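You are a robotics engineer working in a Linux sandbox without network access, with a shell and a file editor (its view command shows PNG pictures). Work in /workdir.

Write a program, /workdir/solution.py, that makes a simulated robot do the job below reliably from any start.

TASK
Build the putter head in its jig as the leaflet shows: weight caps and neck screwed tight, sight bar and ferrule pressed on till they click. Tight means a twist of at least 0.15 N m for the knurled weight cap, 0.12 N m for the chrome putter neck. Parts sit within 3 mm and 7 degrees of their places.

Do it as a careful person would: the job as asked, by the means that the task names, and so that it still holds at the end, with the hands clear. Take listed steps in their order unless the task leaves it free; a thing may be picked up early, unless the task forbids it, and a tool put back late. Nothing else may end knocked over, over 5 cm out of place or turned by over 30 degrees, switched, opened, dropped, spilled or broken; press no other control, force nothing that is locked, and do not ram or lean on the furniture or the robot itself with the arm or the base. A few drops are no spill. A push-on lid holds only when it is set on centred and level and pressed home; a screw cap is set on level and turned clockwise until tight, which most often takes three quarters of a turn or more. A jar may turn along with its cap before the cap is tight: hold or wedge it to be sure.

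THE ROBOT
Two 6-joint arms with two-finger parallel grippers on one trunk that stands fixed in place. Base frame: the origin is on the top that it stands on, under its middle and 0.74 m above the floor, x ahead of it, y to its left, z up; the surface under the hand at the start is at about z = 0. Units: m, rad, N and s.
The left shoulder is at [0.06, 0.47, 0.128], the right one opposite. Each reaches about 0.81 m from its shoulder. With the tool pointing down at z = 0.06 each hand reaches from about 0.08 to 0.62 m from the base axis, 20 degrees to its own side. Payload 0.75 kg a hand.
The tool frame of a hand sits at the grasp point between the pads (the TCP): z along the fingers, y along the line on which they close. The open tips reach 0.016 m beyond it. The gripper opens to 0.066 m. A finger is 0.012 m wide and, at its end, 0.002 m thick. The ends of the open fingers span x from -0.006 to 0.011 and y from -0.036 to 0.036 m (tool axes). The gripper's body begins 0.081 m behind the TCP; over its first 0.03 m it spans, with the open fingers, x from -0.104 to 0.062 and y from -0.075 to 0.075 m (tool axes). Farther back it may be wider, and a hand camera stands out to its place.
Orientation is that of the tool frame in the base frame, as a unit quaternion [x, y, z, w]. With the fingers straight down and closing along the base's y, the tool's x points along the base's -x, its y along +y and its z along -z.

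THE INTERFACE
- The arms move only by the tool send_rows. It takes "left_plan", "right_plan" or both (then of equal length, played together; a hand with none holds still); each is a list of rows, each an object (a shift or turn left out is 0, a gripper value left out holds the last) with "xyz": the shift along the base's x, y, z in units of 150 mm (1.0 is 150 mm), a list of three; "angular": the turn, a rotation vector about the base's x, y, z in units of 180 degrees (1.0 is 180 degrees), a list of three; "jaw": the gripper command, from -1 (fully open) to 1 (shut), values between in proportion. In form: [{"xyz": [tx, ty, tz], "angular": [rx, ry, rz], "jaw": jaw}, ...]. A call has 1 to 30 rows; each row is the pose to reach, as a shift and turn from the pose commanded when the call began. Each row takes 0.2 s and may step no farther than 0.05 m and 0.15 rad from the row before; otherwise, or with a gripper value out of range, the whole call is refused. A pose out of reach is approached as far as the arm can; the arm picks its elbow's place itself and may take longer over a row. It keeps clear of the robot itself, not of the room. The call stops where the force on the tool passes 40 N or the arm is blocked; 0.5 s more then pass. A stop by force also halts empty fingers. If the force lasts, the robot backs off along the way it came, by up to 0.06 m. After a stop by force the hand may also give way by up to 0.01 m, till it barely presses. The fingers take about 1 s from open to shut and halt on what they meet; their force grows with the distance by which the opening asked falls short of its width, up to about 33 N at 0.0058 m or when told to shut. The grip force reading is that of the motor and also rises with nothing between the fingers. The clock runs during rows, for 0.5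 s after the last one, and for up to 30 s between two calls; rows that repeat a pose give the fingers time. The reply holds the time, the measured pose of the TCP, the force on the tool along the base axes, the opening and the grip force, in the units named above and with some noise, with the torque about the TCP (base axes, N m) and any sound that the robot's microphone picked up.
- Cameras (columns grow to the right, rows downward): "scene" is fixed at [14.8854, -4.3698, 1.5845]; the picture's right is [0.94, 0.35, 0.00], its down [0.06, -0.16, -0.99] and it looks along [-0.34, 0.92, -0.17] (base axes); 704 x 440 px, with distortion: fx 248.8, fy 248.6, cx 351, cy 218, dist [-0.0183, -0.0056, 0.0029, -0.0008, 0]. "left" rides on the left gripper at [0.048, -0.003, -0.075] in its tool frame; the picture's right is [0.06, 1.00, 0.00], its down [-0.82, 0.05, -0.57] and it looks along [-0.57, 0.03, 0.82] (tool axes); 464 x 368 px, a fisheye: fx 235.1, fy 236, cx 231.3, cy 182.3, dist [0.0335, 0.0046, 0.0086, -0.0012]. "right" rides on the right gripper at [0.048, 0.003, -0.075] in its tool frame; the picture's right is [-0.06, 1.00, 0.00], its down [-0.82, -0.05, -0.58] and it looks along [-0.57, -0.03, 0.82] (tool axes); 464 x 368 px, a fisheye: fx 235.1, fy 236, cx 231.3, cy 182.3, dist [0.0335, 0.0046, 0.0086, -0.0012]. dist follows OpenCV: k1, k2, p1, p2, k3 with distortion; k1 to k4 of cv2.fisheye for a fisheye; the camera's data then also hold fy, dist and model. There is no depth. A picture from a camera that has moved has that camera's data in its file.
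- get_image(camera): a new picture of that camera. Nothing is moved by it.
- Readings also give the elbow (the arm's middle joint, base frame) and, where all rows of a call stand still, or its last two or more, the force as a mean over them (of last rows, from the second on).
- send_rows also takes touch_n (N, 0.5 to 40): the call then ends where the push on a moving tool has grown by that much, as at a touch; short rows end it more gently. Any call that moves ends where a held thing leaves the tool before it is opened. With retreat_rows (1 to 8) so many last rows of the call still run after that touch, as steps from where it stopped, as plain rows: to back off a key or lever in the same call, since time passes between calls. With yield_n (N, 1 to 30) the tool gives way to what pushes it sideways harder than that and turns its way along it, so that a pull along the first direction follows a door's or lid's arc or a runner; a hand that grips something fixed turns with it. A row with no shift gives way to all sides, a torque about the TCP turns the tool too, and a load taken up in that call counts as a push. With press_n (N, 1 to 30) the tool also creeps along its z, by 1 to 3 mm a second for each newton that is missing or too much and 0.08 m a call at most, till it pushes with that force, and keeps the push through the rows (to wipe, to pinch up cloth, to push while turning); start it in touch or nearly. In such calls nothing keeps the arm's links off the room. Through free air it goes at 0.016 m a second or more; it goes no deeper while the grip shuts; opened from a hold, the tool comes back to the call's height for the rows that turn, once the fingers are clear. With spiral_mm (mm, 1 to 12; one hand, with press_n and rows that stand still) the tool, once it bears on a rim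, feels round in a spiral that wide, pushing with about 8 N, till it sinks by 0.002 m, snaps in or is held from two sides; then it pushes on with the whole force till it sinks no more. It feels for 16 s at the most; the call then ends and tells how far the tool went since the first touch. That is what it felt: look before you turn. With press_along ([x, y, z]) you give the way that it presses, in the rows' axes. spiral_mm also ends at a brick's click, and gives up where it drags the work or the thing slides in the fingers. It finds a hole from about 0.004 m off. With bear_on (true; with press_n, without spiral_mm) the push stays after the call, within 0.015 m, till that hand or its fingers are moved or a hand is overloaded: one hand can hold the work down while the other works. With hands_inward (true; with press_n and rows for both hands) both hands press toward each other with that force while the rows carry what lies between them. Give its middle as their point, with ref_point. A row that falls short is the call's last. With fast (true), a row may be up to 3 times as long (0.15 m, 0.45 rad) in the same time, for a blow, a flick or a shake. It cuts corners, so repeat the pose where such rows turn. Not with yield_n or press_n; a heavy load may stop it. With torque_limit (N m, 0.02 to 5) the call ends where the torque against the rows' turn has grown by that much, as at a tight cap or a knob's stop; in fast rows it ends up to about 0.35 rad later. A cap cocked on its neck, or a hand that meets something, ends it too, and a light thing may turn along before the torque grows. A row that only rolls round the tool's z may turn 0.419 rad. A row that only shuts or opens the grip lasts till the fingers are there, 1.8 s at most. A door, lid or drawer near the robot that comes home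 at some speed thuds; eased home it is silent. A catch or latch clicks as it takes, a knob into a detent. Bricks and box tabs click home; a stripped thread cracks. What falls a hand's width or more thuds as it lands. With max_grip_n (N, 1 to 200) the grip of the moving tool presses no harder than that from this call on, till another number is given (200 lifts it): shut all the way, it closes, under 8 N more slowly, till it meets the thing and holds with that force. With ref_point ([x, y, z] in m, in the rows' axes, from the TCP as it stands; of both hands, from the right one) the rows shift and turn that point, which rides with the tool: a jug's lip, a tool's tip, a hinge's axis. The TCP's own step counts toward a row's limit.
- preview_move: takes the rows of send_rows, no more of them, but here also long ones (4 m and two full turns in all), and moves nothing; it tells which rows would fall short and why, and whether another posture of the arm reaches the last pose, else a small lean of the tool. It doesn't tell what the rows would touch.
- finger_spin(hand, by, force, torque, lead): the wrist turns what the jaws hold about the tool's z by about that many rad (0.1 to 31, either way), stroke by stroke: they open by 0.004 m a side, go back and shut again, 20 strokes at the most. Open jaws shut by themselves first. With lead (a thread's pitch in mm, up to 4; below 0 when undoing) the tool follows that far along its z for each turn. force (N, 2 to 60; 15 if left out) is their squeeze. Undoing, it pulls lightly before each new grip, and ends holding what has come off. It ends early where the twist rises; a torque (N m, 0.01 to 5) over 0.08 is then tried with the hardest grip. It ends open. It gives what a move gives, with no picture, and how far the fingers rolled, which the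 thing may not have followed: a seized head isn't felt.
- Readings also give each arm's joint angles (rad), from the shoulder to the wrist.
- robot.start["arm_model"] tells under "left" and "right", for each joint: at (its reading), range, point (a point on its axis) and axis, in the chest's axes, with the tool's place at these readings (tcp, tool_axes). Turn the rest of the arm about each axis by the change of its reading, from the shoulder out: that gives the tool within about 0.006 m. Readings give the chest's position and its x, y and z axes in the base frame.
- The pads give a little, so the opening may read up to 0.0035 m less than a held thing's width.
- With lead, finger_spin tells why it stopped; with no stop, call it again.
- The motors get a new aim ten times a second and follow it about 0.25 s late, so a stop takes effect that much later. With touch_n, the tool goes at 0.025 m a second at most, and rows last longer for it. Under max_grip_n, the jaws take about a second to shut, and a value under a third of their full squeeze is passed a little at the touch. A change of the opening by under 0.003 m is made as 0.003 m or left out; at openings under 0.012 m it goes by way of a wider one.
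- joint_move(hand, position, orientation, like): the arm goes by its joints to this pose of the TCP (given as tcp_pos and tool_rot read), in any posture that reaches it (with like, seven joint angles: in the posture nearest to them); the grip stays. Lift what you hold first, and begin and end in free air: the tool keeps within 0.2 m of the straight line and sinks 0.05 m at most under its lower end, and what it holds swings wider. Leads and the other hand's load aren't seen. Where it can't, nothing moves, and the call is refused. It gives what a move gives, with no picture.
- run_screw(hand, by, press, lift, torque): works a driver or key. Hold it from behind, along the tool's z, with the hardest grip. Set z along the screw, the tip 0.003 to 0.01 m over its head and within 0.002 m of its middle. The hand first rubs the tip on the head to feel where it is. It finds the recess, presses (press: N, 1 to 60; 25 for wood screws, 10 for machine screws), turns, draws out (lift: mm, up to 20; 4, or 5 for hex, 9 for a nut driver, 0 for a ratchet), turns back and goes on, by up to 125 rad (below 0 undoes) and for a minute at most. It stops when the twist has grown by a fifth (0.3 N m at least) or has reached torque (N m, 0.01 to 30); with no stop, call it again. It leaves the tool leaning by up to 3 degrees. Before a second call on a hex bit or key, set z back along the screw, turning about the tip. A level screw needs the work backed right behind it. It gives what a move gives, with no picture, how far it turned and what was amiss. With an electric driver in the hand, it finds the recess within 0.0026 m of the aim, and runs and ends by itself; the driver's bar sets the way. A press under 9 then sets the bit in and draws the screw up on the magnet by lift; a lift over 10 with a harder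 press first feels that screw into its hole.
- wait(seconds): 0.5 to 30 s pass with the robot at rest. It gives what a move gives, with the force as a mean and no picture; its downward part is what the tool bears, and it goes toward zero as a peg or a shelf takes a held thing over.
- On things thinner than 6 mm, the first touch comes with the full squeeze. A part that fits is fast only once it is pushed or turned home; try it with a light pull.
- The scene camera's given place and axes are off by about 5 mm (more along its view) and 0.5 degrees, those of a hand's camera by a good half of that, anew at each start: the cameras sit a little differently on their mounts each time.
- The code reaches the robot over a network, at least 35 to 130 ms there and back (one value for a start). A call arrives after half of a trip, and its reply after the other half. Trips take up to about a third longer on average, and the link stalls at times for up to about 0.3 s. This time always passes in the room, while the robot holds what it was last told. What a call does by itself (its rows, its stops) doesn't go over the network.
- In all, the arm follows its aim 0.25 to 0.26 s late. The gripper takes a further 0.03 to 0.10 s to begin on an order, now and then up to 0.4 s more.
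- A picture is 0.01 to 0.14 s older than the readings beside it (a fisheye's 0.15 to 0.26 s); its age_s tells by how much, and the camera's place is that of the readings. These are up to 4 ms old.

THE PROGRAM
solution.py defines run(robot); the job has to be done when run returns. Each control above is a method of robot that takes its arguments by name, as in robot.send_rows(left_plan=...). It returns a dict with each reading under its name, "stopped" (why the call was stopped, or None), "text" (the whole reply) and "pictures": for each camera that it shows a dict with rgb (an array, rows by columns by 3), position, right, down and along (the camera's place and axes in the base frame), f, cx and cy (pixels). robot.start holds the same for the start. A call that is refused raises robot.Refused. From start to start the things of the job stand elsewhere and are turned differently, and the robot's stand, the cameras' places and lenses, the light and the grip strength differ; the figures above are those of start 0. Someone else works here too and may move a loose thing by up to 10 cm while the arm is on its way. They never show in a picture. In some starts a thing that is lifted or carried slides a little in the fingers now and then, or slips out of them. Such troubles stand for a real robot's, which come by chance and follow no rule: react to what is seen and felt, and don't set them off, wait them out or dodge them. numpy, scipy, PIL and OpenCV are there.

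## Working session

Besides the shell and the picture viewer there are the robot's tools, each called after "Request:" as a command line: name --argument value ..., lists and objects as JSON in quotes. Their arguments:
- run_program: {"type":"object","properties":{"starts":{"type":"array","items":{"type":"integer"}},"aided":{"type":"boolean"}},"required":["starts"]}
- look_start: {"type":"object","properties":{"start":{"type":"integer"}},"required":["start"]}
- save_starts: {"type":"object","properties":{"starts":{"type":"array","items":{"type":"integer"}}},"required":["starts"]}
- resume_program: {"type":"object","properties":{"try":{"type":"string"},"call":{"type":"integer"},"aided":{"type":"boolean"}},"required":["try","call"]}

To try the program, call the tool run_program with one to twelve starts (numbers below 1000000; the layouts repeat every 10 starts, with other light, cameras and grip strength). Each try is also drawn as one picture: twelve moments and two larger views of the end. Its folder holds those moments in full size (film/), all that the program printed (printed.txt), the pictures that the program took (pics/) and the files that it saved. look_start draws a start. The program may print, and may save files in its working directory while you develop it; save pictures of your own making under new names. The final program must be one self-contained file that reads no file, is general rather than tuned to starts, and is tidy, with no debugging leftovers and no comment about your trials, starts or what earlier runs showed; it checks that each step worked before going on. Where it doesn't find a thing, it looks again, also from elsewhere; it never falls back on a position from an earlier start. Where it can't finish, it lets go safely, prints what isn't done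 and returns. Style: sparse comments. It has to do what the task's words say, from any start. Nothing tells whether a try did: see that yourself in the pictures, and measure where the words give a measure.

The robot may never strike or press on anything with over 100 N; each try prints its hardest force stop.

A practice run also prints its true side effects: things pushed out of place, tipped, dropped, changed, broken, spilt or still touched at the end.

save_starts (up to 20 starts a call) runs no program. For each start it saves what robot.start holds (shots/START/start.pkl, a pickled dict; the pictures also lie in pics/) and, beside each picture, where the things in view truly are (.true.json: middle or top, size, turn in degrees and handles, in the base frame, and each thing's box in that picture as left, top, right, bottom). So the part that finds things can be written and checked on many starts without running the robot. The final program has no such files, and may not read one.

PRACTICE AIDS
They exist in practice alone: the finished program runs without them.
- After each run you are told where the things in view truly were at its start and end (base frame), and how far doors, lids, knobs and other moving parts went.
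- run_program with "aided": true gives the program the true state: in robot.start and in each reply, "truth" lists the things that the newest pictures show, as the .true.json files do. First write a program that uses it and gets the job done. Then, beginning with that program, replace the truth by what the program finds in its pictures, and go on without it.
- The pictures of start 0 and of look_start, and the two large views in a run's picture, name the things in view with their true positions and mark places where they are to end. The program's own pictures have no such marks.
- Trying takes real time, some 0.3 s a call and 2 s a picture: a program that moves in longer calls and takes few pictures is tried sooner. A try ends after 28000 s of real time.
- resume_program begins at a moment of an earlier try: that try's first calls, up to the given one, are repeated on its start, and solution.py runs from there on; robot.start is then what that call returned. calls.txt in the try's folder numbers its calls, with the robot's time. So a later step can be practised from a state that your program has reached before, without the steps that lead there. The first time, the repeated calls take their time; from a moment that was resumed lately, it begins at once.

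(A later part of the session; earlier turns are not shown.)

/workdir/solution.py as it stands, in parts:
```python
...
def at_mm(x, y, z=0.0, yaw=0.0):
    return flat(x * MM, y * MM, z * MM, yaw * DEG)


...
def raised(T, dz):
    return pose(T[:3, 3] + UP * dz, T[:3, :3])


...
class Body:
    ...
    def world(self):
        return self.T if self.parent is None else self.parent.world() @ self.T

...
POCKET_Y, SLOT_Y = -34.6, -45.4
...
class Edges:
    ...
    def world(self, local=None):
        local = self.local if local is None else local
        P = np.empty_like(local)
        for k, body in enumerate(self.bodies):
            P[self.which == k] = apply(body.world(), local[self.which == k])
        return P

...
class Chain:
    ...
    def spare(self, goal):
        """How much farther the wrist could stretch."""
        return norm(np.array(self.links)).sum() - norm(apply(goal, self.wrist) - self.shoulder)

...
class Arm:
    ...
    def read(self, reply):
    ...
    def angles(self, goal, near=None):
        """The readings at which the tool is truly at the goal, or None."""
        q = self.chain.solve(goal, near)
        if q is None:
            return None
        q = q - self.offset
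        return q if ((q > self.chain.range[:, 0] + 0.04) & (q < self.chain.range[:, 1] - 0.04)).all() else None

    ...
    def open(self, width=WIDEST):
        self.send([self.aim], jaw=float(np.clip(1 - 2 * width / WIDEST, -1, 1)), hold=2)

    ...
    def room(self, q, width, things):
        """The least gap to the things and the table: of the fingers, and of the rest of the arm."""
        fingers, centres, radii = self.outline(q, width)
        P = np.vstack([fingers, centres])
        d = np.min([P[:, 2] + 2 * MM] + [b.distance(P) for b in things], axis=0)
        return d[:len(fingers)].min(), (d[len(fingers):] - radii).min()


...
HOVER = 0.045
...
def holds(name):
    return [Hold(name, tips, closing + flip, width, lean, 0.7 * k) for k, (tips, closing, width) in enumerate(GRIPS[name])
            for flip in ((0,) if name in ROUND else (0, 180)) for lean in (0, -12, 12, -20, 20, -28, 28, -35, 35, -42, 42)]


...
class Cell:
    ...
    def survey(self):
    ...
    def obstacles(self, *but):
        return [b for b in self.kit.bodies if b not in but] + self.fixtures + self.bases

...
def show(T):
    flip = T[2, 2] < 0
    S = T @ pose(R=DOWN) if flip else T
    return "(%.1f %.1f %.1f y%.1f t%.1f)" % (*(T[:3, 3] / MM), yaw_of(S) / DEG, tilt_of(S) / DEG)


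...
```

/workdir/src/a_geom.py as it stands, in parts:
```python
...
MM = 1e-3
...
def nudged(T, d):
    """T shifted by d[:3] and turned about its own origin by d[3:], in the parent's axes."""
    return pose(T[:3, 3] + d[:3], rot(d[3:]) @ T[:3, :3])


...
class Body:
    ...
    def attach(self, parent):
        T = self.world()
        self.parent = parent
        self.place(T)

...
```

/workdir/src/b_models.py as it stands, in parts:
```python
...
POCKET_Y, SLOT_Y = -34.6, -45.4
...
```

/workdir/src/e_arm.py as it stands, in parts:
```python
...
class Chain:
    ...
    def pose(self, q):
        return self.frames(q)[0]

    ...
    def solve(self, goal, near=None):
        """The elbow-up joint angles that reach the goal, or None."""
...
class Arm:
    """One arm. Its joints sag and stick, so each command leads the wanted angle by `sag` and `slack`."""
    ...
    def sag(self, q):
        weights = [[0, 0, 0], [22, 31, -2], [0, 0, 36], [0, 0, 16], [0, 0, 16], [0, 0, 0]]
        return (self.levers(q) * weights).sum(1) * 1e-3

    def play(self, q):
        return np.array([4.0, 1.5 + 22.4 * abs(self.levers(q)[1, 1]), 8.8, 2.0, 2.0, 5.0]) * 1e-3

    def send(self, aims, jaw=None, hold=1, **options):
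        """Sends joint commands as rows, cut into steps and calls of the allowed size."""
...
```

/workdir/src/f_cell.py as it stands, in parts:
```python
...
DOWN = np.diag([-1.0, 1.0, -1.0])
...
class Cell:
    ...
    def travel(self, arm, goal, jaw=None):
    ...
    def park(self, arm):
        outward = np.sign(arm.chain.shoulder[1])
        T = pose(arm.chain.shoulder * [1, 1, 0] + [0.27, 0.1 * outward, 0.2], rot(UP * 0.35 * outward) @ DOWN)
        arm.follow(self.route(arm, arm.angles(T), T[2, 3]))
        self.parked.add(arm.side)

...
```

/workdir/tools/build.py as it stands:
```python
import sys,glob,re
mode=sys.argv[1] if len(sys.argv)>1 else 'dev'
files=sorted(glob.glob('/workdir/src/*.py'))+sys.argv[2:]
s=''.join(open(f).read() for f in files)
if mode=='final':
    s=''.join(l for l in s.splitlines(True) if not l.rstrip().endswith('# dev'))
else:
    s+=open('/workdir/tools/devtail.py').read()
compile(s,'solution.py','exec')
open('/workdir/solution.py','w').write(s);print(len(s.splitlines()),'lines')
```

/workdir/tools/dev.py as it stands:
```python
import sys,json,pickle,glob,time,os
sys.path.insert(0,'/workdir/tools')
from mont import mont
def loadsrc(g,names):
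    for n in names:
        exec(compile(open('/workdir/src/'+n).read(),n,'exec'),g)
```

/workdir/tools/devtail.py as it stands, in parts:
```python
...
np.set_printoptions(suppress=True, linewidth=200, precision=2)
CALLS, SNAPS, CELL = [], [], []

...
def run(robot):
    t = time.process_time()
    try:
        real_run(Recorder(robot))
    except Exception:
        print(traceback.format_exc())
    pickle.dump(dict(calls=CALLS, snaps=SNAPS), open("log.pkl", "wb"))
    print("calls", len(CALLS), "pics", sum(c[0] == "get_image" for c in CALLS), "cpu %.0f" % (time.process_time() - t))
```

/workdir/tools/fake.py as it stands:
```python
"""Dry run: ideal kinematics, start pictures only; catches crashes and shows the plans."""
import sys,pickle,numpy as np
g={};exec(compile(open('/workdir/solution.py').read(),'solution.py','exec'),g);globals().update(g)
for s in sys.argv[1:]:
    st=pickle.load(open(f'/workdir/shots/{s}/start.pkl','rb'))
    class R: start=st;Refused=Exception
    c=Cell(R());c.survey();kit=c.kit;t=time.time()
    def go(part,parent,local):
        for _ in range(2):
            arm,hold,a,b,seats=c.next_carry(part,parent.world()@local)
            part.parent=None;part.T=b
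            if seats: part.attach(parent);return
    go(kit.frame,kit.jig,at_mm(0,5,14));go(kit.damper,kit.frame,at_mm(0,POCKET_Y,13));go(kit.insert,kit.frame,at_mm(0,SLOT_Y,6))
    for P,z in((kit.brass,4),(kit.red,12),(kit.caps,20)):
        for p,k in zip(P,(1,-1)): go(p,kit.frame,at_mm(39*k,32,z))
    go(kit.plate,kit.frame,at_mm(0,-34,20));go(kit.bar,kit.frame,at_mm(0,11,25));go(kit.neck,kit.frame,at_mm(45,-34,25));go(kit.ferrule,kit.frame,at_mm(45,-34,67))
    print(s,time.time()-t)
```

```bash
cd /workdir && cat > /tmp/t4.py <<'E'
import sys,pickle,numpy as np
g={};exec(compile(open('/workdir/solution.py').read(),'solution.py','exec'),g);globals().update(g)
st=pickle.load(open(f'/workdir/shots/6/start.pkl','rb'))
class R: start=st;Refused=Exception
c=Cell(R());c.survey();kit=c.kit
kit.frame.parent=kit.jig;kit.frame.T=at_mm(0,5,14)
arm=c.arms[1]
for h in holds('face insert')[:11]:
  for nm,P in(('src',kit.insert.world()),('dst',kit.frame.world()@at_mm(0,SLOT_Y,6))):
    T=P@h.T;q=arm.angles(T)
    print(h.lean,nm,show(T),round(arm.chain.spare(raised(T,HOVER))*1e3),q,None if q is None else np.array(arm.room(q,0.009,c.obstacles(kit.insert)))*1e3)
E
python3 /tmp/t4.py
```

```text
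#0 survey jig 0.74 (279.9 -131.1 -0.0 y-90.1 t0.0)
#0 survey frame 0.60 (167.7 24.4 -0.0 y-75.3 t0.0)
#0 survey peg board 0.77 (308.9 -360.7 -0.0 y-84.1 t0.0)
#0 survey plate rest 0.86 (212.8 190.4 -0.0 y-80.8 t0.0)
0 src (139.2 175.8 39.1 y-80.8 t0.0) 264 [ 1.31  0.03  2.21 -0.    0.9  -0.1 ] [ 7.   72.75]
0 dst (239.5 -133.8 51.1 y-90.1 t0.0) -46 None None
-12 src (139.7 172.6 39.3 y-80.8 t12.0) 225 [ 1.32  0.17  2.04 -0.02  1.14 -0.08] [ 7.02 71.48]
-12 dst (239.5 -137.1 51.3 y-90.1 t12.0) -87 None None
12 src (138.7 179.2 40.4 y-80.8 t12.0) 304 [ 1.29 -0.09  2.37  0.04  0.65 -0.15] [ 7.   60.96]
12 dst (239.5 -130.4 52.4 y-90.1 t12.0) -4 [ 1.26  1.02  0.5   0.06  1.42 -0.32] [ 1.   57.36]
-20 src (140.1 170.6 39.0 y-80.8 t20.0) 201 [ 1.33  0.26  1.94 -0.03  1.29 -0.07] [ 7.03 61.03]
-20 dst (239.5 -139.1 51.0 y-90.1 t20.0) -112 None None
20 src (138.3 181.5 40.8 y-80.8 t20.0) 333 [ 1.27 -0.16  2.48  0.1   0.47 -0.22] [ 7.   54.75]
20 dst (239.5 -128.1 52.8 y-90.1 t20.0) 25 [ 1.24  0.84  0.88  0.12  1.09 -0.37] [ 1.  47.8]
-28 src (140.4 168.7 38.3 y-80.8 t28.0) 180 [ 1.33  0.36  1.83 -0.04  1.44 -0.06] [ 7.05 52.67]
-28 dst (239.5 -141.0 50.3 y-90.1 t28.0) -135 None None
28 src (138.0 183.6 40.9 y-80.8 t28.0) 362 [ 1.26 -0.21  2.59  0.26  0.29 -0.38] [ 7.   44.09]
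28 dst (239.5 -125.9 52.9 y-90.1 t28.0) 53 [ 1.23  0.73  1.12  0.21  0.84 -0.45] [ 1.   37.09]
-35 src (140.6 167.2 37.5 y-80.8 t35.0) 162 [ 1.34  0.44  1.74 -0.04  1.57 -0.06] [ 7.06 44.18]
-35 dst (239.5 -142.5 49.5 y-90.1 t35.0) -154 None None
35 src (137.7 185.5 40.6 y-80.8 t35.0) 388 [ 1.24 -0.24  2.68  0.8   0.14 -0.93] [ 7.   33.95]
35 dst (239.5 -124.0 52.6 y-90.1 t35.0) 77 [ 1.21  0.67  1.28  0.34  0.64 -0.58] [ 1.   32.95]
-42 src (140.8 165.9 36.5 y-80.8 t42.0) 147 [ 1.34  0.53  1.66 -0.05  1.69 -0.06] [ 7.07 27.31]
-42 dst (239.5 -143.9 48.5 y-90.1 t42.0) -171 None None
42 src (137.4 187.2 40.2 y-80.8 t42.0) 413 [ 1.22 -0.24  2.76  2.26  0.17 -2.41] [ 7.   31.24]
42 dst (239.5 -122.3 52.2 y-90.1 t42.0) 99 [ 1.2   0.63  1.41  0.57  0.47 -0.8 ] [ 1.   29.63]
```

```bash
cd /workdir && python3 - <<'E'
s=open('tools/fake.py').read()
s=s.replace("if seats: part.attach(parent);return","if seats: part.T=raised(b,-up*MM);part.attach(parent);return").replace("def go(part,parent,local):","def go(part,parent,local,up=0):").replace("at_mm(0,POCKET_Y,13))","at_mm(0,POCKET_Y,13),7)").replace("at_mm(0,SLOT_Y,6))","at_mm(0,SLOT_Y,6),4)")
open('tools/fake.py','w').write(s)
E
python3 tools/fake.py 6 10
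```

```text
#0 survey jig 0.74 (279.9 -131.1 -0.0 y-90.1 t0.0)
#0 survey frame 0.60 (167.7 24.4 -0.0 y-75.3 t0.0)
#0 survey peg board 0.77 (308.9 -360.7 -0.0 y-84.1 t0.0)
#0 survey plate rest 0.86 (212.8 190.4 -0.0 y-80.8 t0.0)
#0 plan frame right lean 0 cost 0.90 True (158.7 22.1 23.1 y14.7 t0.0) (275.6 -131.1 37.1 y-0.1 t0.0)
#0 plan damper right lean 0 cost 1.54 True (365.1 -296.9 32.1 y95.9 t0.0) (250.3 -128.4 51.1 y89.9 t0.0)
#0 plan face insert left lean 20 cost 4.18 True (138.3 181.5 40.8 y-80.8 t20.0) (239.5 -128.1 52.8 y-90.1 t20.0)
#0 plan brass ring right lean 0 cost 1.17 True (250.8 -335.1 26.6 y35.9 t0.0) (319.2 -168.9 36.6 y29.9 t0.0)
#0 plan brass ring right lean 0 cost 1.59 True (244.6 -275.5 26.6 y35.9 t0.0) (319.3 -93.6 36.6 y-30.1 t0.0)
#0 plan red ring right lean 0 cost 1.15 True (263.6 -455.8 26.6 y5.9 t0.0) (318.2 -167.9 44.6 y59.9 t0.0)
#0 plan red ring right lean 0 cost 1.16 True (257.4 -396.1 26.6 y5.9 t0.0) (318.3 -89.9 44.6 y59.9 t0.0)
#0 plan weight cap right lean 0 cost 1.01 True (302.1 -270.9 27.1 y35.9 t0.0) (316.9 -170.2 53.1 y59.9 t0.0)
#0 plan weight cap right lean 0 cost 1.01 True (308.3 -330.6 27.1 y35.9 t0.0) (317.0 -92.2 53.1 y59.9 t0.0)
#0 plan crown plate left lean 0 cost 9.28 False (209.2 189.9 33.1 y-170.8 t0.0) (100.0 -98.7 17.2 y-90.1 t0.0)
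#0 plan crown plate right lean 0 cost 2.75 True (100.0 -93.3 17.2 y89.9 t0.0) (277.6 -131.1 51.1 y-0.1 t0.0)
#0 plan sight bar right lean 0 cost 2.08 True (375.9 -401.3 28.6 y95.9 t0.0) (298.6 -131.2 59.6 y-0.1 t0.0)
#0 plan neck right lean 0 cost 0.39 True (314.4 -390.3 38.1 y5.9 t0.0) (250.8 -176.1 69.1 y59.9 t0.0)
#0 plan ferrule right lean 0 cost 0.67 True (323.3 -449.7 29.1 y5.9 t0.0) (252.2 -173.8 102.1 y59.9 t0.0)
6 0.894437313079834
#0 survey jig 0.88 (384.3 -117.9 -0.0 y90.0 t0.0)
#0 survey frame 0.83 (381.9 -300.9 -0.0 y101.7 t0.0)
#0 survey peg board 0.84 (449.7 128.4 0.0 y64.6 t0.0)
#0 survey plate rest 0.85 (324.4 -480.2 -0.0 y65.3 t0.0)
#0 plan frame right lean 0 cost 2.50 True (396.3 -298.0 23.1 y11.7 t0.0) (394.0 -117.9 37.1 y0.0 t0.0)
#0 plan damper left lean 42 cost 7.70 True (365.9 97.5 33.2 y64.6 t42.0) (413.9 -109.1 52.2 y-90.0 t42.0)
#0 plan face insert right lean 0 cost 4.23 True (393.6 -509.1 39.1 y65.3 t0.0) (424.7 -115.2 51.1 y90.0 t0.0)
#0 plan brass ring left lean 20 cost 4.71 True (485.8 76.4 28.3 y4.6 t20.0) (347.3 -75.9 38.3 y-90.0 t20.0)
#0 plan brass ring left lean 35 cost 7.68 True (459.1 28.2 28.1 y-55.4 t35.0) (343.8 -150.8 38.1 y-60.0 t35.0)
#0 plan red ring left lean 20 cost 3.97 True (538.6 187.5 28.3 y-55.4 t20.0) (345.8 -76.3 46.3 y-60.0 t20.0)
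#0 plan red ring left lean -35 cost 6.87 True (519.5 141.2 25.0 y64.6 t35.0) (347.3 -145.4 43.0 y90.0 t35.0)
#0 plan weight cap left lean 20 cost 3.88 True (406.2 49.4 28.8 y-25.4 t20.0) (345.8 -76.3 54.8 y-60.0 t20.0)
#0 plan weight cap left lean 35 cost 6.21 True (428.2 105.4 28.6 y-25.4 t35.0) (343.8 -150.8 54.6 y-60.0 t35.0)
#0 plan crown plate right lean 0 cost 2.14 True (327.7 -481.8 33.1 y-24.7 t0.0) (392.0 -117.9 51.1 y0.0 t0.0)
#0 plan sight bar left lean 28 cost 7.09 True (410.0 202.6 30.4 y-25.4 t28.0) (368.3 -112.7 61.4 y-90.0 t28.0)
#0 plan neck left lean 28 cost 3.87 True (455.6 158.8 39.9 y-25.4 t28.0) (410.7 -68.4 70.9 y-60.0 t28.0)
#0 plan ferrule left lean 28 cost 4.29 True (481.4 213.0 30.9 y-25.4 t28.0) (410.7 -68.4 103.9 y-60.0 t28.0)
10 5.934467554092407
```

Request:
run_program --starts '[6]'

```text
start 6: the program ran to its end; ended at 193 s after 133 calls; force stops 0; side effects: none; picture: runs/008_start6/film.png
truly, at the start (base frame, m): black putter frame middle [0.166, 0.026, 0.018], turned -75.0 degrees; orange face insert middle [0.138, 0.183, 0.02], turned -81.0 degrees; blue damper block middle [0.367, -0.302, 0.015], turned -84.0 degrees; brass weight ring middle [0.244, -0.28, 0.012], turned -84.0 degrees; red weight ring middle [0.256, -0.399, 0.012], turned -84.0 degrees; brass weight ring middle [0.25, -0.339, 0.012], turned -84.0 degrees; red weight ring middle [0.262, -0.459, 0.012], turned -84.0 degrees; white crown plate middle [0.222, 0.197, 0.02], turned -81.0 degrees; knurled weight cap middle [0.304, -0.274, 0.014], turned -84.0 degrees; knurled weight cap middle [0.31, -0.333, 0.014], turned -84.0 degrees; red sight bar middle [0.378, -0.407, 0.013], turned 6.0 degrees; chrome putter neck middle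 [0.316, -0.393, 0.039], turned -84.0 degrees; black ferrule middle [0.322, -0.453, 0.016], turned -84.0 degrees; wooden peg board middle [0.31, -0.363, 0.008], turned -84.0 degrees; leaflet middle [0.549, -0.235, 0.133], turned -95.0 degrees; wooden plate rest middle [0.212, 0.195, 0.008], turned -81.0 degrees
truly, at the end (base frame, m): black putter frame middle [0.285, -0.13, 0.032], turned -90.0 degrees; orange face insert middle [0.24, -0.131, 0.029], turned -90.0 degrees; blue damper block middle [0.334, -0.336, 0.015], turned -90.0 degrees; brass weight ring middle [0.244, -0.28, 0.012], turned -84.0 degrees; red weight ring middle [0.256, -0.399, 0.012], turned -84.0 degrees; brass weight ring middle [0.278, -0.294, 0.012], turned -78.0 degrees; red weight ring middle [0.262, -0.459, 0.012], turned -84.0 degrees; white crown plate middle [0.219, 0.197, 0.02], turned -80.0 degrees; knurled weight cap middle [0.304, -0.274, 0.014], turned -84.0 degrees; knurled weight cap middle [0.31, -0.333, 0.014], turned -84.0 degrees; red sight bar middle [0.378, -0.407, 0.013], turned 6.0 degrees; chrome putter neck middle [0.316, -0.393, 0.039], turned -84.0 degrees; black ferrule middle [0.322, -0.453, 0.016], turned -84.0 degrees; wooden peg board middle [0.31, -0.363, 0.008], turned -84.0 degrees; leaflet middle [0.549, -0.235, 0.133], turned -95.0 degrees; wooden plate rest middle [0.209, 0.195, 0.008], turned -80.0 degrees
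9 REPORT held face insert [-0.55 0.16 3.06 | 0.49 0.07 -0.10] [-0.5 -0.3  3.4]
#113 orient left jig 0.70 [-0.12 0.20 -0.13 | -0.08 -0.18 0.12]
#113 refine face insert [0.95] 76.00 [1.02 -0.02 -0.27 | 0.01 0.01 -0.06]
#113 REPORT free face insert [1.02 -0.02 -0.27 | 0.01 0.01 -0.06] [ 0.3  0.7 -2.8]
#113 plan brass ring right lean 0 cost 1.04 True (250.8 -335.1 26.6 y35.9 t0.0) (319.0 -169.3 39.0 y29.9 t0.2)
#113 route left 0 7.95 32.95
#115 route right 0.06 0.51 25.29
#117 orient right peg board 0.76 [-0.87 1.25 0.91 | 0.19 -0.07 -0.02]
#117 refine brass ring [0.67, 0.67, 0.67] 63.27 [0.00 0.10 -0.00 | -0.00 0.00 0.00]
#118  err [-1.42 -0.55 -0.92 | -0.08 0.04 0.18]
#119 orient right peg board 0.70 [0.25 -0.37 -0.22 | 0.07 0.01 -0.00]
#119 refine brass ring [0.66, 0.66, 0.66] 73.77 [-0.07 0.03 -0.00 | -0.00 -0.00 0.00]
#122  err [0.27 -0.29 0.60 | 0.06 -0.18 -0.15]
#128  settled [1.32 1.02 0.40 | -0.10 0.05 0.35]
#129 shut 23.10 32.20 [1.48 1.21 0.51 | -0.07 0.03 0.52] [-2.9 -2.3  0. ]
#130 orient right peg board 0.64 [0.09 -0.82 -0.68 | 0.45 0.03 0.08]
#130 refine brass ring [0.49] 68.35 [-0.74 -0.48 0.16 | -0.03 0.50 0.00]
#130  in hand vs plan [0.81 0.06 -0.03 | 0.30 0.68 0.60]
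#132 lifted 23.10 [-0.3  0.4 -5.2]
#132 route right 0 4.00 7.35
#133 REPLY send_rows stopped in row 7 (right hand): the held thing left the tool; the commanded pose is now the measured one | stopped in row 7 (right hand): the held thing left the tool; the commanded pose is now the measured one
Traceback (most recent call last):
  File "solution.py", line 1338, in run
    real_run(Recorder(robot))
    ~~~~~~~~^^^^^^^^^^^^^^^^^
  File "solution.py", line 1275, in run
    carry(self, ring, kit.frame, at_mm(s * STUD_X, STUD_Y, z), STUD_TOP - z, 1)
    ~~~~~^^^^^^^^^^^^^^^^^^^^^^^^^^^^^^^^^^^^^^^^^^^^^^^^^^^^^^^^^^^^^^^^^^^^^^
  File "solution.py", line 1237, in carry
    align(self, arm, part, end, entry * MM if seats else 0.002, self.kit.jig)
    ~~~~~^^^^^^^^^^^^^^^^^^^^^^^^^^^^^^^^^^^^^^^^^^^^^^^^^^^^^^^^^^^^^^^^^^^^
  File "solution.py", line 1193, in align
    self.go_over(arm, raised(seat, entry + 0.025) @ inv(part.T), mark)
    ~~~~~~~~~~~~^^^^^^^^^^^^^^^^^^^^^^^^^^^^^^^^^^^^^^^^^^^^^^^^^^^^^^
  File "solution.py", line 1152, in go_over
    self.travel(arm, goal, jaw)
    ~~~~~~~~~~~^^^^^^^^^^^^^^^^
  File "solution.py", line 1113, in travel
    raise Failed(f"the {arm.side} arm didn't get through")
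<run_path>.Failed: the right arm didn't get through

calls 133 pics 27 cpu 11
```

```bash
cd /workdir && cut -c1-170 runs/008_start6/printed.txt | head -125
```

```text
#0 survey jig 0.74 (279.9 -131.1 -0.0 y-90.1 t0.0)
#0 survey frame 0.60 (167.7 24.4 -0.0 y-75.3 t0.0)
#0 survey peg board 0.77 (308.9 -360.7 -0.0 y-84.1 t0.0)
#0 survey plate rest 0.86 (212.8 190.4 -0.0 y-80.8 t0.0)
#0 route right 0 57.90 82.90
#1 route left 0 57.90 82.90
#2 plan frame right lean 0 cost 0.90 True (158.7 22.1 23.1 y14.7 t0.0) (275.6 -131.1 37.1 y-0.1 t0.0)
#2 route right 0 4.00 17.28
#4 orient right frame 0.63 [-0.74 -2.36 -1.58 | 0.90 0.46 -1.37]
#5  err [-0.45 -0.83 -2.04 | -0.15 0.06 0.40]
#6 orient right frame 0.60 [0.04 -0.39 -0.21 | -0.03 0.12 -0.12]
#9  err [-0.04 0.31 0.37 | 0.05 0.11 -0.10]
#9  settled [-0.04 0.31 0.37 | 0.05 0.11 -0.10]
#10 shut 13.50 32.00 [-0.90 -0.01 -0.37 | -0.11 0.33 -0.17] [-1.  -1.9  4. ]
#11 orient right frame 0.64 [0.56 -0.17 -0.49 | 0.01 0.38 0.12]
#11 refine frame [0.66] 249.66 [-0.02 0.00 -0.03 | 0.00 -0.08 -0.03]
#11  in hand vs plan [-0.67 0.07 -1.01 | 0.09 -0.79 -0.07]
#13 lifted 13.50 [-0.8 -0.6 -6.3]
#13 route right 0.03 4.00 14.89
#15 orient right jig 0.76 [0.45 2.78 5.22 | -0.02 -0.31 0.04]
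#15 refine frame [0.7, 0.7, 0.69] 266.64 [-0.00 -0.05 -0.14 | -0.06 -0.09 0.02]
#16  err [0.16 -0.07 2.00 | 0.02 -0.08 0.02] 13.50
#17 orient right jig 0.70 [0.10 -0.33 -0.57 | 0.07 0.07 -0.02]
#17 refine frame [0.65] 268.84 [-0.06 0.01 0.08 | 0.09 -0.11 0.08]
#18  err [-1.16 0.33 -0.21 | -0.04 0.44 -0.06] 13.50
#24  settled [0.28 0.10 -0.16 | -0.03 -0.23 -0.28]
#25 orient right jig 0.67 [-0.15 -0.26 -0.40 | -0.08 0.05 0.01]
#25 refine frame [0.64] 282.65 [-0.01 -0.02 0.02 | 0.02 0.01 0.03]
#25  err [0.06 -0.11 -0.62 | -0.14 -0.17 -0.30] 13.50
#31  settled [0.70 -0.30 0.49 | -0.22 0.20 -0.15]
#32 lowered [-0.48 -0.37 2.77 | -0.06 0.02 -0.08] [0.9 0.8 8.7] [-0.17  0.14  0.09]
#33 orient right jig 0.76 [-0.00 0.07 0.08 | 0.04 -0.05 -0.01]
#33 refine frame [0.7] 281.78 [0.00 -0.04 0.15 | 0.02 -0.13 -0.07]
#33 REPORT held frame [0.36 -0.47 1.71 | 0.16 -0.04 -0.02] [0.9 0.8 8.7]
#37 orient right jig 0.68 [0.25 0.58 -0.07 | -0.08 0.09 -0.11]
#37 refine frame [0.73] 291.95 [0.41 -0.29 1.42 | -0.21 -0.08 -0.04]
#37 REPORT free frame [0.41 -0.29 1.42 | -0.21 -0.08 -0.04] [-0.8 -1.8 -3.2]
#37 plan damper right lean 0 cost 1.55 True (365.1 -296.9 32.1 y95.9 t0.0) (250.1 -128.7 52.7 y89.9 t0.2)
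#37 route right 0.03 4.00 15.55
#39 orient right peg board 0.62 [-0.37 2.52 0.26 | 0.22 0.35 0.22]
#39 refine damper [0.0, 0.0, 0.0] 65.00 [0.00 -0.00 -0.00 | 0.00 0.00 0.00]
#40  err [-0.58 -0.74 -5.44 | -0.52 1.01 0.15]
#41 orient right peg board 0.56 [0.27 -0.18 -0.13 | 0.00 -0.04 -0.03]
#41 refine damper [0.0, 0.0, 0.0] 75.95 [-0.00 -0.00 -0.00 | 0.00 -0.00 0.00]
#44  err [-0.04 0.54 -0.02 | 0.14 -0.18 -0.24]
#50  settled [1.75 0.79 0.66 | 0.01 -0.11 0.00]
#51 shut 0.00 24.40 [2.38 0.46 0.77 | -0.09 -0.30 0.03] [-2.6 -2.1  0. ]
#52 orient right peg board 0.50 [0.01 0.06 -0.13 | -0.11 0.04 0.04]
#52 refine damper [0.0] 47.23 [0.00 -0.00 0.00 | -0.00 0.00 0.00]
#52  in hand vs plan [0.18 2.54 0.65 | -0.24 -0.22 0.07]
#54 lifted 0.00 [ 0.  -0.2 -3.6]
#54 route right 0.10 4.00 13.63
#56 orient right jig 0.73 [0.67 -0.77 0.54 | -0.09 0.50 0.03]
#56 refine damper [0.0, 0.01, 0.01] 45.00 [0.00 0.00 -0.00 | 0.00 0.00 0.00]
#57  err [-0.15 -1.02 -0.02 | -0.04 0.15 -0.34] 0.00
#58 orient right jig 0.71 [0.04 0.02 -0.10 | 0.02 0.03 0.00]
#58 refine damper [0.0] 48.00 [-0.00 0.00 -0.00 | 0.00 0.00 0.00]
#59  err [0.30 0.07 -0.48 | -0.22 -0.22 0.17] 0.00
#65  settled [-0.49 -0.93 -2.50 | -0.12 0.01 0.08]
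#66 orient right jig 0.61 [0.01 -0.15 -0.21 | -0.03 -0.01 0.05]
#66 refine damper [0.0] 38.00 [0.00 0.00 -0.00 | 0.00 0.00 0.00]
#66  err [-0.48 -1.03 -2.72 | -0.15 -0.00 0.13] 0.00
#68  settled [0.04 0.09 -0.41 | 0.29 -0.22 -0.20]
#69 lowered [-0.30 -0.43 -0.12 | -0.09 0.09 0.12] [0.  0.9 2.7] [-0.06  0.05 -0.04]
#70 orient right jig 0.65 [0.00 -0.14 -0.02 | 0.11 -0.10 -0.02]
#70 refine damper [0.0] 36.00 [-0.00 0.00 -0.00 | 0.00 0.00 0.00]
#70 REPORT held damper [0.57 -0.32 6.86 | 0.00 0.02 0.10] [0.  0.9 2.7]
#74 orient right jig 0.63 [-0.15 0.13 0.17 | 0.01 -0.03 -0.05]
#74 refine damper [0.0] 57.00 [0.00 0.00 0.00 | -0.00 0.00 0.00]
#74 REPORT free damper [-0.00 -0.00 -0.00 | 0.00 0.00 -0.00] [-1.9 -0.1  0.1]
#74 plan face insert left lean 20 cost 4.20 True (138.3 181.5 40.8 y-80.8 t20.0) (239.4 -128.4 54.4 y-90.1 t20.1)
#74 route right 0.03 6.34 31.34
#75 route left 0 12.00 37.00
#77 orient left plate rest 0.72 [-3.35 -9.72 1.04 | -1.67 -1.74 -0.11]
#77 refine face insert [0.31, 0.31, 0.32] 85.00 [-0.21 -0.76 -0.00 | 0.00 0.00 1.18]
#78  err [-0.61 -0.15 -1.69 | 0.32 0.31 -0.11]
#79 orient left plate rest 0.69 [-0.04 -0.77 0.18 | 0.03 0.23 -0.08]
#79 refine face insert [0.34, 0.34, 0.27] 90.00 [-0.24 0.01 -0.00 | 0.00 0.00 -0.15]
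#82  err [-0.40 -0.08 -0.46 | 0.18 0.08 0.12]
#88  settled [-1.64 0.50 0.13 | 0.12 -0.17 -0.46]
#89 shut 2.90 31.80 [-2.82 0.41 -0.20 | 0.02 0.03 -0.87] [ 1.  -4.5 -0.3]
#90 orient left plate rest 0.63 [3.07 0.49 -0.81 | 0.20 -0.32 -0.14]
#90 refine face insert [0.48] 81.00 [0.71 -0.09 0.58 | -0.17 0.26 0.14]
#90  in hand vs plan [-0.52 -0.60 -0.05 | -0.22 0.09 -0.92]
#92 lifted 2.90 [ 0.7  1.8 -5. ]
#92 route left 0 2.46 16.93
#94 orient left jig 0.62 [1.18 4.88 7.67 | 0.24 0.78 -0.38]
#94 refine face insert [0.54, 0.56, 0.53] 99.00 [0.23 0.18 0.00 | 0.29 0.11 1.00]
#95  err [2.78 1.68 -1.09 | 0.27 0.21 0.02] 2.90
#96 orient left jig 0.62 [0.33 -0.45 0.83 | -0.12 0.11 0.05]
#96 refine face insert [0.62] 123.00 [-0.09 0.19 0.28 | -0.16 0.16 0.10]
#97  err [1.21 -0.90 1.92 | -0.24 -0.23 0.26] 2.90
#103  settled [0.27 0.72 -0.32 | -0.07 -0.14 -0.05]
#104 orient left jig 0.61 [-0.52 0.51 -0.64 | -0.11 -0.13 -0.15]
#104 refine face insert [0.74] 125.00 [-0.19 0.14 0.53 | -0.20 0.17 -0.10]
#104  err [-0.29 0.81 -1.38 | -0.01 -0.41 -0.03] 2.90
#107  settled [0.19 0.09 -0.24 | -0.05 -0.05 0.08]
#108 lowered [0.36 0.29 0.96 | -0.18 -0.29 -0.11] [-0.5 -0.3  3.4] [0.12 0.03 0.05]
#109 orient left jig 0.55 [-0.50 -0.42 -0.65 | 0.22 -0.24 -0.02]
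#109 refine face insert [0.78] 74.00 [1.05 0.01 0.93 | 0.04 0.03 -0.04]
#109 REPORT held face insert [-0.55 0.16 3.06 | 0.49 0.07 -0.10] [-0.5 -0.3  3.4]
#113 orient left jig 0.70 [-0.12 0.20 -0.13 | -0.08 -0.18 0.12]
#113 refine face insert [0.95] 76.00 [1.02 -0.02 -0.27 | 0.01 0.01 -0.06]
#113 REPORT free face insert [1.02 -0.02 -0.27 | 0.01 0.01 -0.06] [ 0.3  0.7 -2.8]
#113 plan brass ring right lean 0 cost 1.04 True (250.8 -335.1 26.6 y35.9 t0.0) (319.0 -169.3 39.0 y29.9 t0.2)
#113 route left 0 7.95 32.95
#115 route right 0.06 0.51 25.29
#117 orient right peg board 0.76 [-0.87 1.25 0.91 | 0.19 -0.07 -0.02]
#117 refine brass ring [0.67, 0.67, 0.67] 63.27 [0.00 0.10 -0.00 | -0.00 0.00 0.00]
#118  err [-1.42 -0.55 -0.92 | -0.08 0.04 0.18]
#119 orient right peg board 0.70 [0.25 -0.37 -0.22 | 0.07 0.01 -0.00]
#119 refine brass ring [0.66, 0.66, 0.66] 73.77 [-0.07 0.03 -0.00 | -0.00 -0.00 0.00]
#122  err [0.27 -0.29 0.60 | 0.06 -0.18 -0.15]
#128  settled [1.32 1.02 0.40 | -0.10 0.05 0.35]
#129 shut 23.10 32.20 [1.48 1.21 0.51 | -0.07 0.03 0.52] [-2.9 -2.3  0. ]
#130 orient right peg board 0.64 [0.09 -0.82 -0.68 | 0.45 0.03 0.08]
#130 refine brass ring [0.49] 68.35 [-0.74 -0.48 0.16 | -0.03 0.50 0.00]
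#130  in hand vs plan [0.81 0.06 -0.03 | 0.30 0.68 0.60]
#132 lifted 23.10 [-0.3  0.4 -5.2]
#132 route right 0 4.00 7.35
#133 REPLY send_rows stopped in row 7 (right hand): the held thing left the tool; the commanded pose is now the measured one | stopped in row 7 (right hand): the held thi
Traceback (most recent call last):
  File "solution.py", line 1338, in run
    real_run(Recorder(robot))
    ~~~~~~~~^^^^^^^^^^^^^^^^^
```

```bash
cd /workdir && cat > tools/jlog.py <<'E'
import sys;sys.path.insert(0,'/workdir/tools')
from dev import *
loadsrc(globals(),['a_geom.py','b_models.py','c_see.py','d_find.py','e_arm.py'])
np.set_printoptions(suppress=True,linewidth=200,precision=1)
def series(run):
    d=glob.glob(f'/workdir/runs/{int(run):03d}_*')[0];s=d.split('start')[-1]
    L=pickle.load(open(d+'/log.pkl','rb'));st=L.get('start') or pickle.load(open(f'/workdir/shots/{s}/start.pkl','rb'))
    out=[]
    for side in('left','right'):
        a=Arm(None,side,st);C=a.chain.pose(a.aim);qc=a.aim
        for n,(name,k,r) in enumerate(L['calls'],1):
            if side+'_plan' not in k and k.get('hand')!=side: continue
            q0=a.q;a.read(r);c0=qc;cs=[]
            if name=='send_rows' and not r['stopped']:
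                for row in k[side+'_plan']:
                    P=nudged(C,np.r_[np.array(row.get('xyz',[0,0,0]))*.15,np.array(row.get('angular',[0,0,0]))*np.pi]);x=a.chain.solve(P,qc);qc=qc if x is None else x;cs.append(qc)
                C=P
            else: qc=a.q+a.sag(a.q);C=a.chain.pose(qc)
            out.append(dict(n=n,side=side,q=a.q,dq=a.q-q0,qc=qc,dc=qc-c0,e=qc-a.q-a.sag(a.q),play=a.play(a.q),cs=cs,c0=c0,k=k,r=r))
    return sorted(out,key=lambda o:o['n'])
if __name__=='__main__':
    f=lambda v:' '.join('%6.1f'%(x*1e3) for x in v)
    for o in series(sys.argv[1]):
        if any(int(a.split('-')[0])<=o['n']<=int(a.split('-')[1]) for a in sys.argv[2:]):
            print('%3d'%o['n'],'dc',f(o['dc']),' dq',f(o['dq']),' e',f(o['e']),len(o['cs']))
E
python3 tools/jlog.py 8 16-31 43-50 57-68 82-88 122-128
```

```text
 16 dc   -2.2   52.5   38.1   15.1  -59.2   -9.0  dq   -2.2   29.2   33.9   10.0  -54.4   -8.9  e   -5.0    8.7    0.3    4.6    3.6   -5.1 5
 18 dc    0.1   12.4    8.9    2.3  -20.3   -2.6  dq    0.0   14.7    6.3    9.1  -15.4   -4.9  e   -4.8    6.5    2.7   -2.3   -1.3   -2.7 2
 19 dc    0.0    0.0   -0.0  -10.7   -2.1   12.1  dq   -1.9   -0.4    2.9   -5.6   -4.6    2.1  e   -3.0    6.9   -0.2   -7.4    1.2    7.3 3
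 20 dc    9.9  -22.3  -18.8   -1.3   -0.5    0.2  dq    4.1    0.3  -10.7   -8.2    0.1    6.9  e    2.9  -15.7   -8.1   -0.5    0.7    0.6 3
 21 dc  -10.1   -2.0   27.8   10.9   -0.3  -16.6  dq   -0.3   -2.5   17.9    6.9   -2.9   -9.1  e   -6.9  -15.2    1.6    3.5    3.3   -6.8 3
 22 dc   -1.7   21.8  -25.5   -0.1    6.4   12.6  dq   -6.2    0.1   -7.1    4.9    5.1    0.2  e   -2.3    6.6  -16.7   -1.5    4.7    5.6 3
 23 dc   -0.1   -0.0    0.0    4.6   -7.5  -16.9  dq    0.7    2.2   -5.6    3.6   -1.9  -10.1  e   -3.1    4.4  -11.0   -0.5   -0.9   -1.1 3
 24 dc   11.8  -23.0   22.3  -12.6   -0.4   22.5  dq    5.4   -1.8    5.7  -12.6   -3.3   21.1  e    3.3  -16.8    5.6   -0.4    2.0    0.3 3
 26 dc   -9.6   -0.8  -18.6    8.4    5.5  -18.9  dq   -4.7   -2.3   -3.8   11.8    5.3  -20.1  e   -1.6  -15.3   -9.2   -3.9    2.3    1.4 3
 27 dc   11.2   22.4   20.8  -11.5   -7.6   21.2  dq    5.2    0.7    7.4  -11.5   -5.1   13.0  e    4.4    6.5    4.2   -3.9   -0.2    9.6 3
 28 dc  -10.0    0.9  -22.2    8.1    5.3  -11.8  dq   -1.6    3.4   -9.1    2.3    5.4   -3.8  e   -3.9    4.0   -8.8    1.9   -0.3    1.7 3
 29 dc    0.1   -0.0    0.0    0.7    2.7   13.0  dq   -2.7    0.1   -1.4    4.5    1.7    4.7  e   -1.2    3.9   -7.4   -1.9    0.7   10.0 3
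 30 dc   -0.1   -0.0    0.1    2.0    3.4  -17.2  dq    0.1    0.1   -0.2    2.3   -0.2   -7.9  e   -1.4    3.8   -7.1   -2.2    4.3    0.6 3
 31 dc    0.0    0.0    0.0   -4.6    4.1   10.9  dq   -0.1   -0.1    0.1   -4.1    3.2    5.1  e   -1.2    3.9   -7.2   -2.7    5.2    6.3 3
 43 dc   10.0   11.5   25.9   -0.4  -56.7   14.1  dq    1.8   10.1   23.8    0.8  -52.2    2.0  e    5.5   10.4    3.7   -0.3   -0.2   10.0 4
 44 dc    3.4    9.0    2.4   -2.1  -11.2    9.3  dq    4.5    7.7    4.5   -1.3  -15.8   14.0  e    4.5   11.7    1.6   -1.1    4.4    5.3 2
 45 dc    0.0    0.0    0.0   -2.9    5.4  -12.4  dq    2.0    2.6    0.2   -6.9    5.4    0.1  e    2.5    9.2    1.3    2.9    4.4   -7.2 3
 46 dc  -11.0  -19.6  -19.9   10.2   -5.0   -4.7  dq   -1.6   -1.5   -7.4    4.8   -1.3   -4.1  e   -6.8   -8.8  -11.1    8.2    0.7   -7.7 3
 47 dc   -1.4   19.2   22.7    1.1    4.5   -0.5  dq   -2.2    3.3    7.1    5.5    3.1   -0.8  e   -6.1    7.0    4.3    3.8    2.0   -7.5 3
 48 dc    8.7  -21.4  -20.0   -8.1   -6.9   -0.0  dq    0.3   -3.2   -6.2   -5.3   -5.3   -0.3  e    2.3  -11.2   -9.4    1.0    0.3   -7.2 3
 49 dc    0.5   19.0   21.8    4.9    6.6    9.9  dq    0.4   -0.2    7.5    5.3    3.3    0.0  e    2.4    8.0    4.8    0.6    3.5    2.7 3
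 50 dc    0.1    0.6  -21.2   -8.2   -4.9    0.4  dq   -0.0    3.3  -10.6   -5.2    1.7    0.9  e    2.4    5.3   -5.8   -2.3   -3.0    2.2 3
 57 dc    4.8   21.3   49.7  -15.1  -57.3   13.2  dq    2.8   20.0   34.1   -8.8  -56.1   16.2  e    3.7   10.3    5.4   -5.3   -3.0    3.7 5
 59 dc    2.3   10.4    6.7   -2.9  -19.2  -12.2  dq    4.4   12.8    5.1   -8.9  -18.3   -0.3  e    1.5    8.0    6.9    0.7   -3.9   -8.1 3
 60 dc    0.0   -0.0    0.0    5.6    4.8   12.3  dq    0.0    0.4    0.6    0.0    0.1    0.0  e    1.6    7.6    6.3    6.3    0.7    4.2 3
 61 dc  -10.1  -22.8    1.3    6.1   -4.9  -12.0  dq   -4.4   -5.3    3.7   12.3   -2.9   -1.6  e   -4.2  -10.0    3.9   -0.0   -1.3   -6.2 3
 62 dc   -0.0   -0.0    0.0   -5.9   -1.8   -4.7  dq   -0.9   -0.4    0.1   -4.9    2.2   -3.2  e   -3.3   -9.7    3.8   -1.0   -5.3   -7.7 3
 63 dc    0.0    0.0    0.0    8.9   -8.1   -3.3  dq   -0.6    0.0   -0.0    3.5  -13.9   -7.1  e   -2.7   -9.6    3.9    4.3    0.6   -3.9 3
 64 dc   10.2   23.3  -20.5   -9.1   17.8   20.0  dq    4.1    2.7   -5.5   -6.0   14.5   15.0  e    3.5   11.0  -11.0    1.2    3.8    1.1 3
 65 dc   -8.3    0.3   20.2    4.9   -4.8  -15.1  dq    0.1    2.4    8.9   -0.1   -7.4   -5.4  e   -5.0    8.8    0.2    6.2    6.4   -8.6 3
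 67 dc   -0.4  -22.6  -25.0    1.4   10.9   11.1  dq   -0.1   -2.4  -15.8    2.4   18.5    0.5  e   -5.3  -11.4   -8.9    5.2   -1.2    2.0 3
 68 dc   -0.3    0.0   26.5   -5.0  -15.5    0.5  dq    0.1   -3.1   15.1   -1.9  -20.8    4.9  e   -5.7   -8.3    2.5    2.1    4.1   -2.4 3
 82 dc    1.0   11.8    7.0    9.8  -21.6   -4.3  dq    3.0   14.4    5.2    7.2  -19.3    2.1  e    2.1   -2.4   13.5    6.3   -7.1  -11.0 2
 83 dc    0.0   -0.0   -0.0   -8.0   -0.6   10.7  dq    0.1    0.2    5.7    1.1   -8.6   -1.9  e    2.1   -2.6    7.8   -2.7    0.9    1.7 3
 84 dc  -10.0  -15.2  -22.0    5.7   10.1   -4.5  dq   -0.3   -7.8   -6.7   -8.5   10.0   10.7  e   -7.6  -10.1   -7.3   11.4    1.1  -13.6 3
 85 dc   -1.9   18.2   20.3   14.1   -7.4  -15.3  dq   -2.8    4.4    4.7   22.7   -7.3  -24.7  e   -6.7    3.7    8.3    2.8    1.0   -4.2 3
 86 dc    0.0   -0.0    0.0  -13.1    0.1   15.5  dq   -3.5    4.8    0.5   -1.3    4.3    1.7  e   -3.2   -1.0    7.6   -8.9   -3.3    9.5 3
 87 dc   12.3  -16.6  -19.8  -11.3   -5.1    7.5  dq    2.2   -3.1   -8.0  -19.5   -4.5   18.2  e    7.0  -14.4   -4.0   -0.8   -3.9   -1.2 3
 88 dc    2.3   -1.0   23.1   12.4    8.1  -20.6  dq    9.0   -3.7    7.2    1.7    5.9   -7.2  e    0.3  -11.9   11.8    9.9   -1.8  -14.6 3
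122 dc   -2.9   10.8    7.3    4.5  -18.4   -2.9  dq   -3.7    7.4    8.2    3.1  -19.1   -0.1  e   -3.7    9.8    4.3    5.2   -2.6   -6.4 2
123 dc   -0.0    0.0   -0.0    2.6    4.6   -4.3  dq    0.1    3.8   -0.0    0.2    0.1   -0.0  e   -3.8    6.1    4.3    7.6    1.8  -10.7 3
124 dc   -0.0    0.0   -0.0    2.3   -5.7   -4.2  dq    0.1   -0.2    2.1    6.7   -3.7  -14.2  e   -3.9    6.3    2.2    3.3   -0.1   -0.7 3
125 dc    8.6    0.2  -20.8   -9.5    8.0   21.4  dq    1.9    2.3   -7.0   -6.6    3.5   16.2  e    2.8    4.3  -11.6    0.4    4.4    4.6 3
126 dc   -9.3  -15.9   21.4    5.2    0.8  -14.7  dq   -2.5   -4.6    2.9    4.5    6.8   -6.8  e   -3.9   -7.1    6.8    1.1   -1.7   -3.4 3
127 dc    9.3   15.9    0.9   -7.4  -10.1   12.1  dq    0.0    0.4    5.7   -3.0  -10.7    2.9  e    5.3    8.3    2.0   -3.3   -1.1    5.8 3
128 dc    1.2    2.0  -22.5   -0.2    8.4  -10.9  dq    2.3    7.0  -12.2   -1.6    8.6   -5.0  e    4.2    3.5   -8.2   -1.9   -1.3   -0.1 3
```

```bash
cd /workdir && sed -i 's/pickle.dump(dict(calls=CALLS, snaps=SNAPS)/pickle.dump(dict(calls=CALLS, snaps=SNAPS, start=robot.start, extra=EXTRA)/; s/^CALLS, SNAPS, CELL = \[\], \[\], \[\]/CALLS, SNAPS, CELL, EXTRA = [], [], [], []/' tools/devtail.py && cat > tools/x2.py <<'E'


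def run(robot):
    self = Cell(robot)
    self.survey()
    rng = np.random.default_rng(0)
    arm = self.arms[0]
    self.park(self.arms[1])
    self.travel(arm, pose((0.29, -0.13, 0.085), DOWN))
    q0 = arm.q.copy()
    mid, h = q0 + arm.sag(q0), arm.play(q0)
    s = np.array([1, 1, 1, 1, -1, 1.0])
    for rows in (1, 3):
        for size in (3, 6, 12, 24):
            for k in range(16):
                side = 1 if k % 2 else -1
                aim = mid + side * s * (h + size * 0.5e-3) + rng.uniform(-1.5e-3, 1.5e-3, 6)
                before, a0 = arm.q, arm.aim
                arm.send(list(np.linspace(arm.aim, aim, rows + 1)[1:]), hold=1)
                q1 = arm.q
                if k % 4 > 1:
                    arm.send([arm.aim], hold=3)
                EXTRA.append((rows, size, side, aim, before, q1, arm.q, a0, mid - q0, k))
E
python3 tools/build.py dev tools/x2.py
```

```text
1238 lines
```

Request:
run_program --starts '[6]'

```text
start 6: the program ran to its end; ended at 249 s after 194 calls; force stops 0; side effects: none; picture: runs/009_start6/film.png
truly, at the start (base frame, m): black putter frame middle [0.166, 0.026, 0.018], turned -75.0 degrees; orange face insert middle [0.138, 0.183, 0.02], turned -81.0 degrees; blue damper block middle [0.367, -0.302, 0.015], turned -84.0 degrees; brass weight ring middle [0.244, -0.28, 0.012], turned -84.0 degrees; red weight ring middle [0.256, -0.399, 0.012], turned -84.0 degrees; brass weight ring middle [0.25, -0.339, 0.012], turned -84.0 degrees; red weight ring middle [0.262, -0.459, 0.012], turned -84.0 degrees; white crown plate middle [0.222, 0.197, 0.02], turned -81.0 degrees; knurled weight cap middle [0.304, -0.274, 0.014], turned -84.0 degrees; knurled weight cap middle [0.31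, -0.333, 0.014], turned -84.0 degrees; red sight bar middle [0.378, -0.407, 0.013], turned 6.0 degrees; chrome putter neck middle [0.316, -0.393, 0.039], turned -84.0 degrees; black ferrule middle [0.322, -0.453, 0.016], turned -84.0 degrees; wooden peg board middle [0.31, -0.363, 0.008], turned -84.0 degrees; leaflet middle [0.549, -0.235, 0.133], turned -95.0 degrees; wooden plate rest middle [0.212, 0.195, 0.008], turned -81.0 degrees
truly, at the end (base frame, m): black putter frame middle [0.166, 0.026, 0.018], turned -75.0 degrees; orange face insert middle [0.138, 0.183, 0.02], turned -81.0 degrees; blue damper block middle [0.367, -0.302, 0.015], turned -84.0 degrees; brass weight ring middle [0.244, -0.28, 0.012], turned -84.0 degrees; red weight ring middle [0.256, -0.399, 0.012], turned -84.0 degrees; brass weight ring middle [0.25, -0.339, 0.012], turned -84.0 degrees; red weight ring middle [0.262, -0.459, 0.012], turned -84.0 degrees; white crown plate middle [0.222, 0.197, 0.02], turned -81.0 degrees; knurled weight cap middle [0.304, -0.274, 0.014], turned -84.0 degrees; knurled weight cap middle [0.31, -0.333, 0.014], turned -84.0 degrees; red sight bar middle [0.378, -0.407, 0.013], turned 6.0 degrees; chrome putter neck middle [0.316, -0.393, 0.039], turned -84.0 degrees; black ferrule middle [0.322, -0.453, 0.016], turned -84.0 degrees; wooden peg board middle [0.31, -0.363, 0.008], turned -84.0 degrees; leaflet middle [0.549, -0.235, 0.133], turned -95.0 degrees; wooden plate rest middle [0.212, 0.195, 0.008], turned -81.0 degrees
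#0 survey jig 0.74 (279.9 -131.1 -0.0 y-90.1 t0.0)
#0 survey frame 0.60 (167.7 24.4 -0.0 y-75.3 t0.0)
#0 survey peg board 0.77 (308.9 -360.7 -0.0 y-84.1 t0.0)
#0 survey plate rest 0.86 (212.8 190.4 -0.0 y-80.8 t0.0)
#0 route left 0 57.90 82.90
#1 route right 0 21.90 46.90
calls 194 pics 0 cpu 4
```

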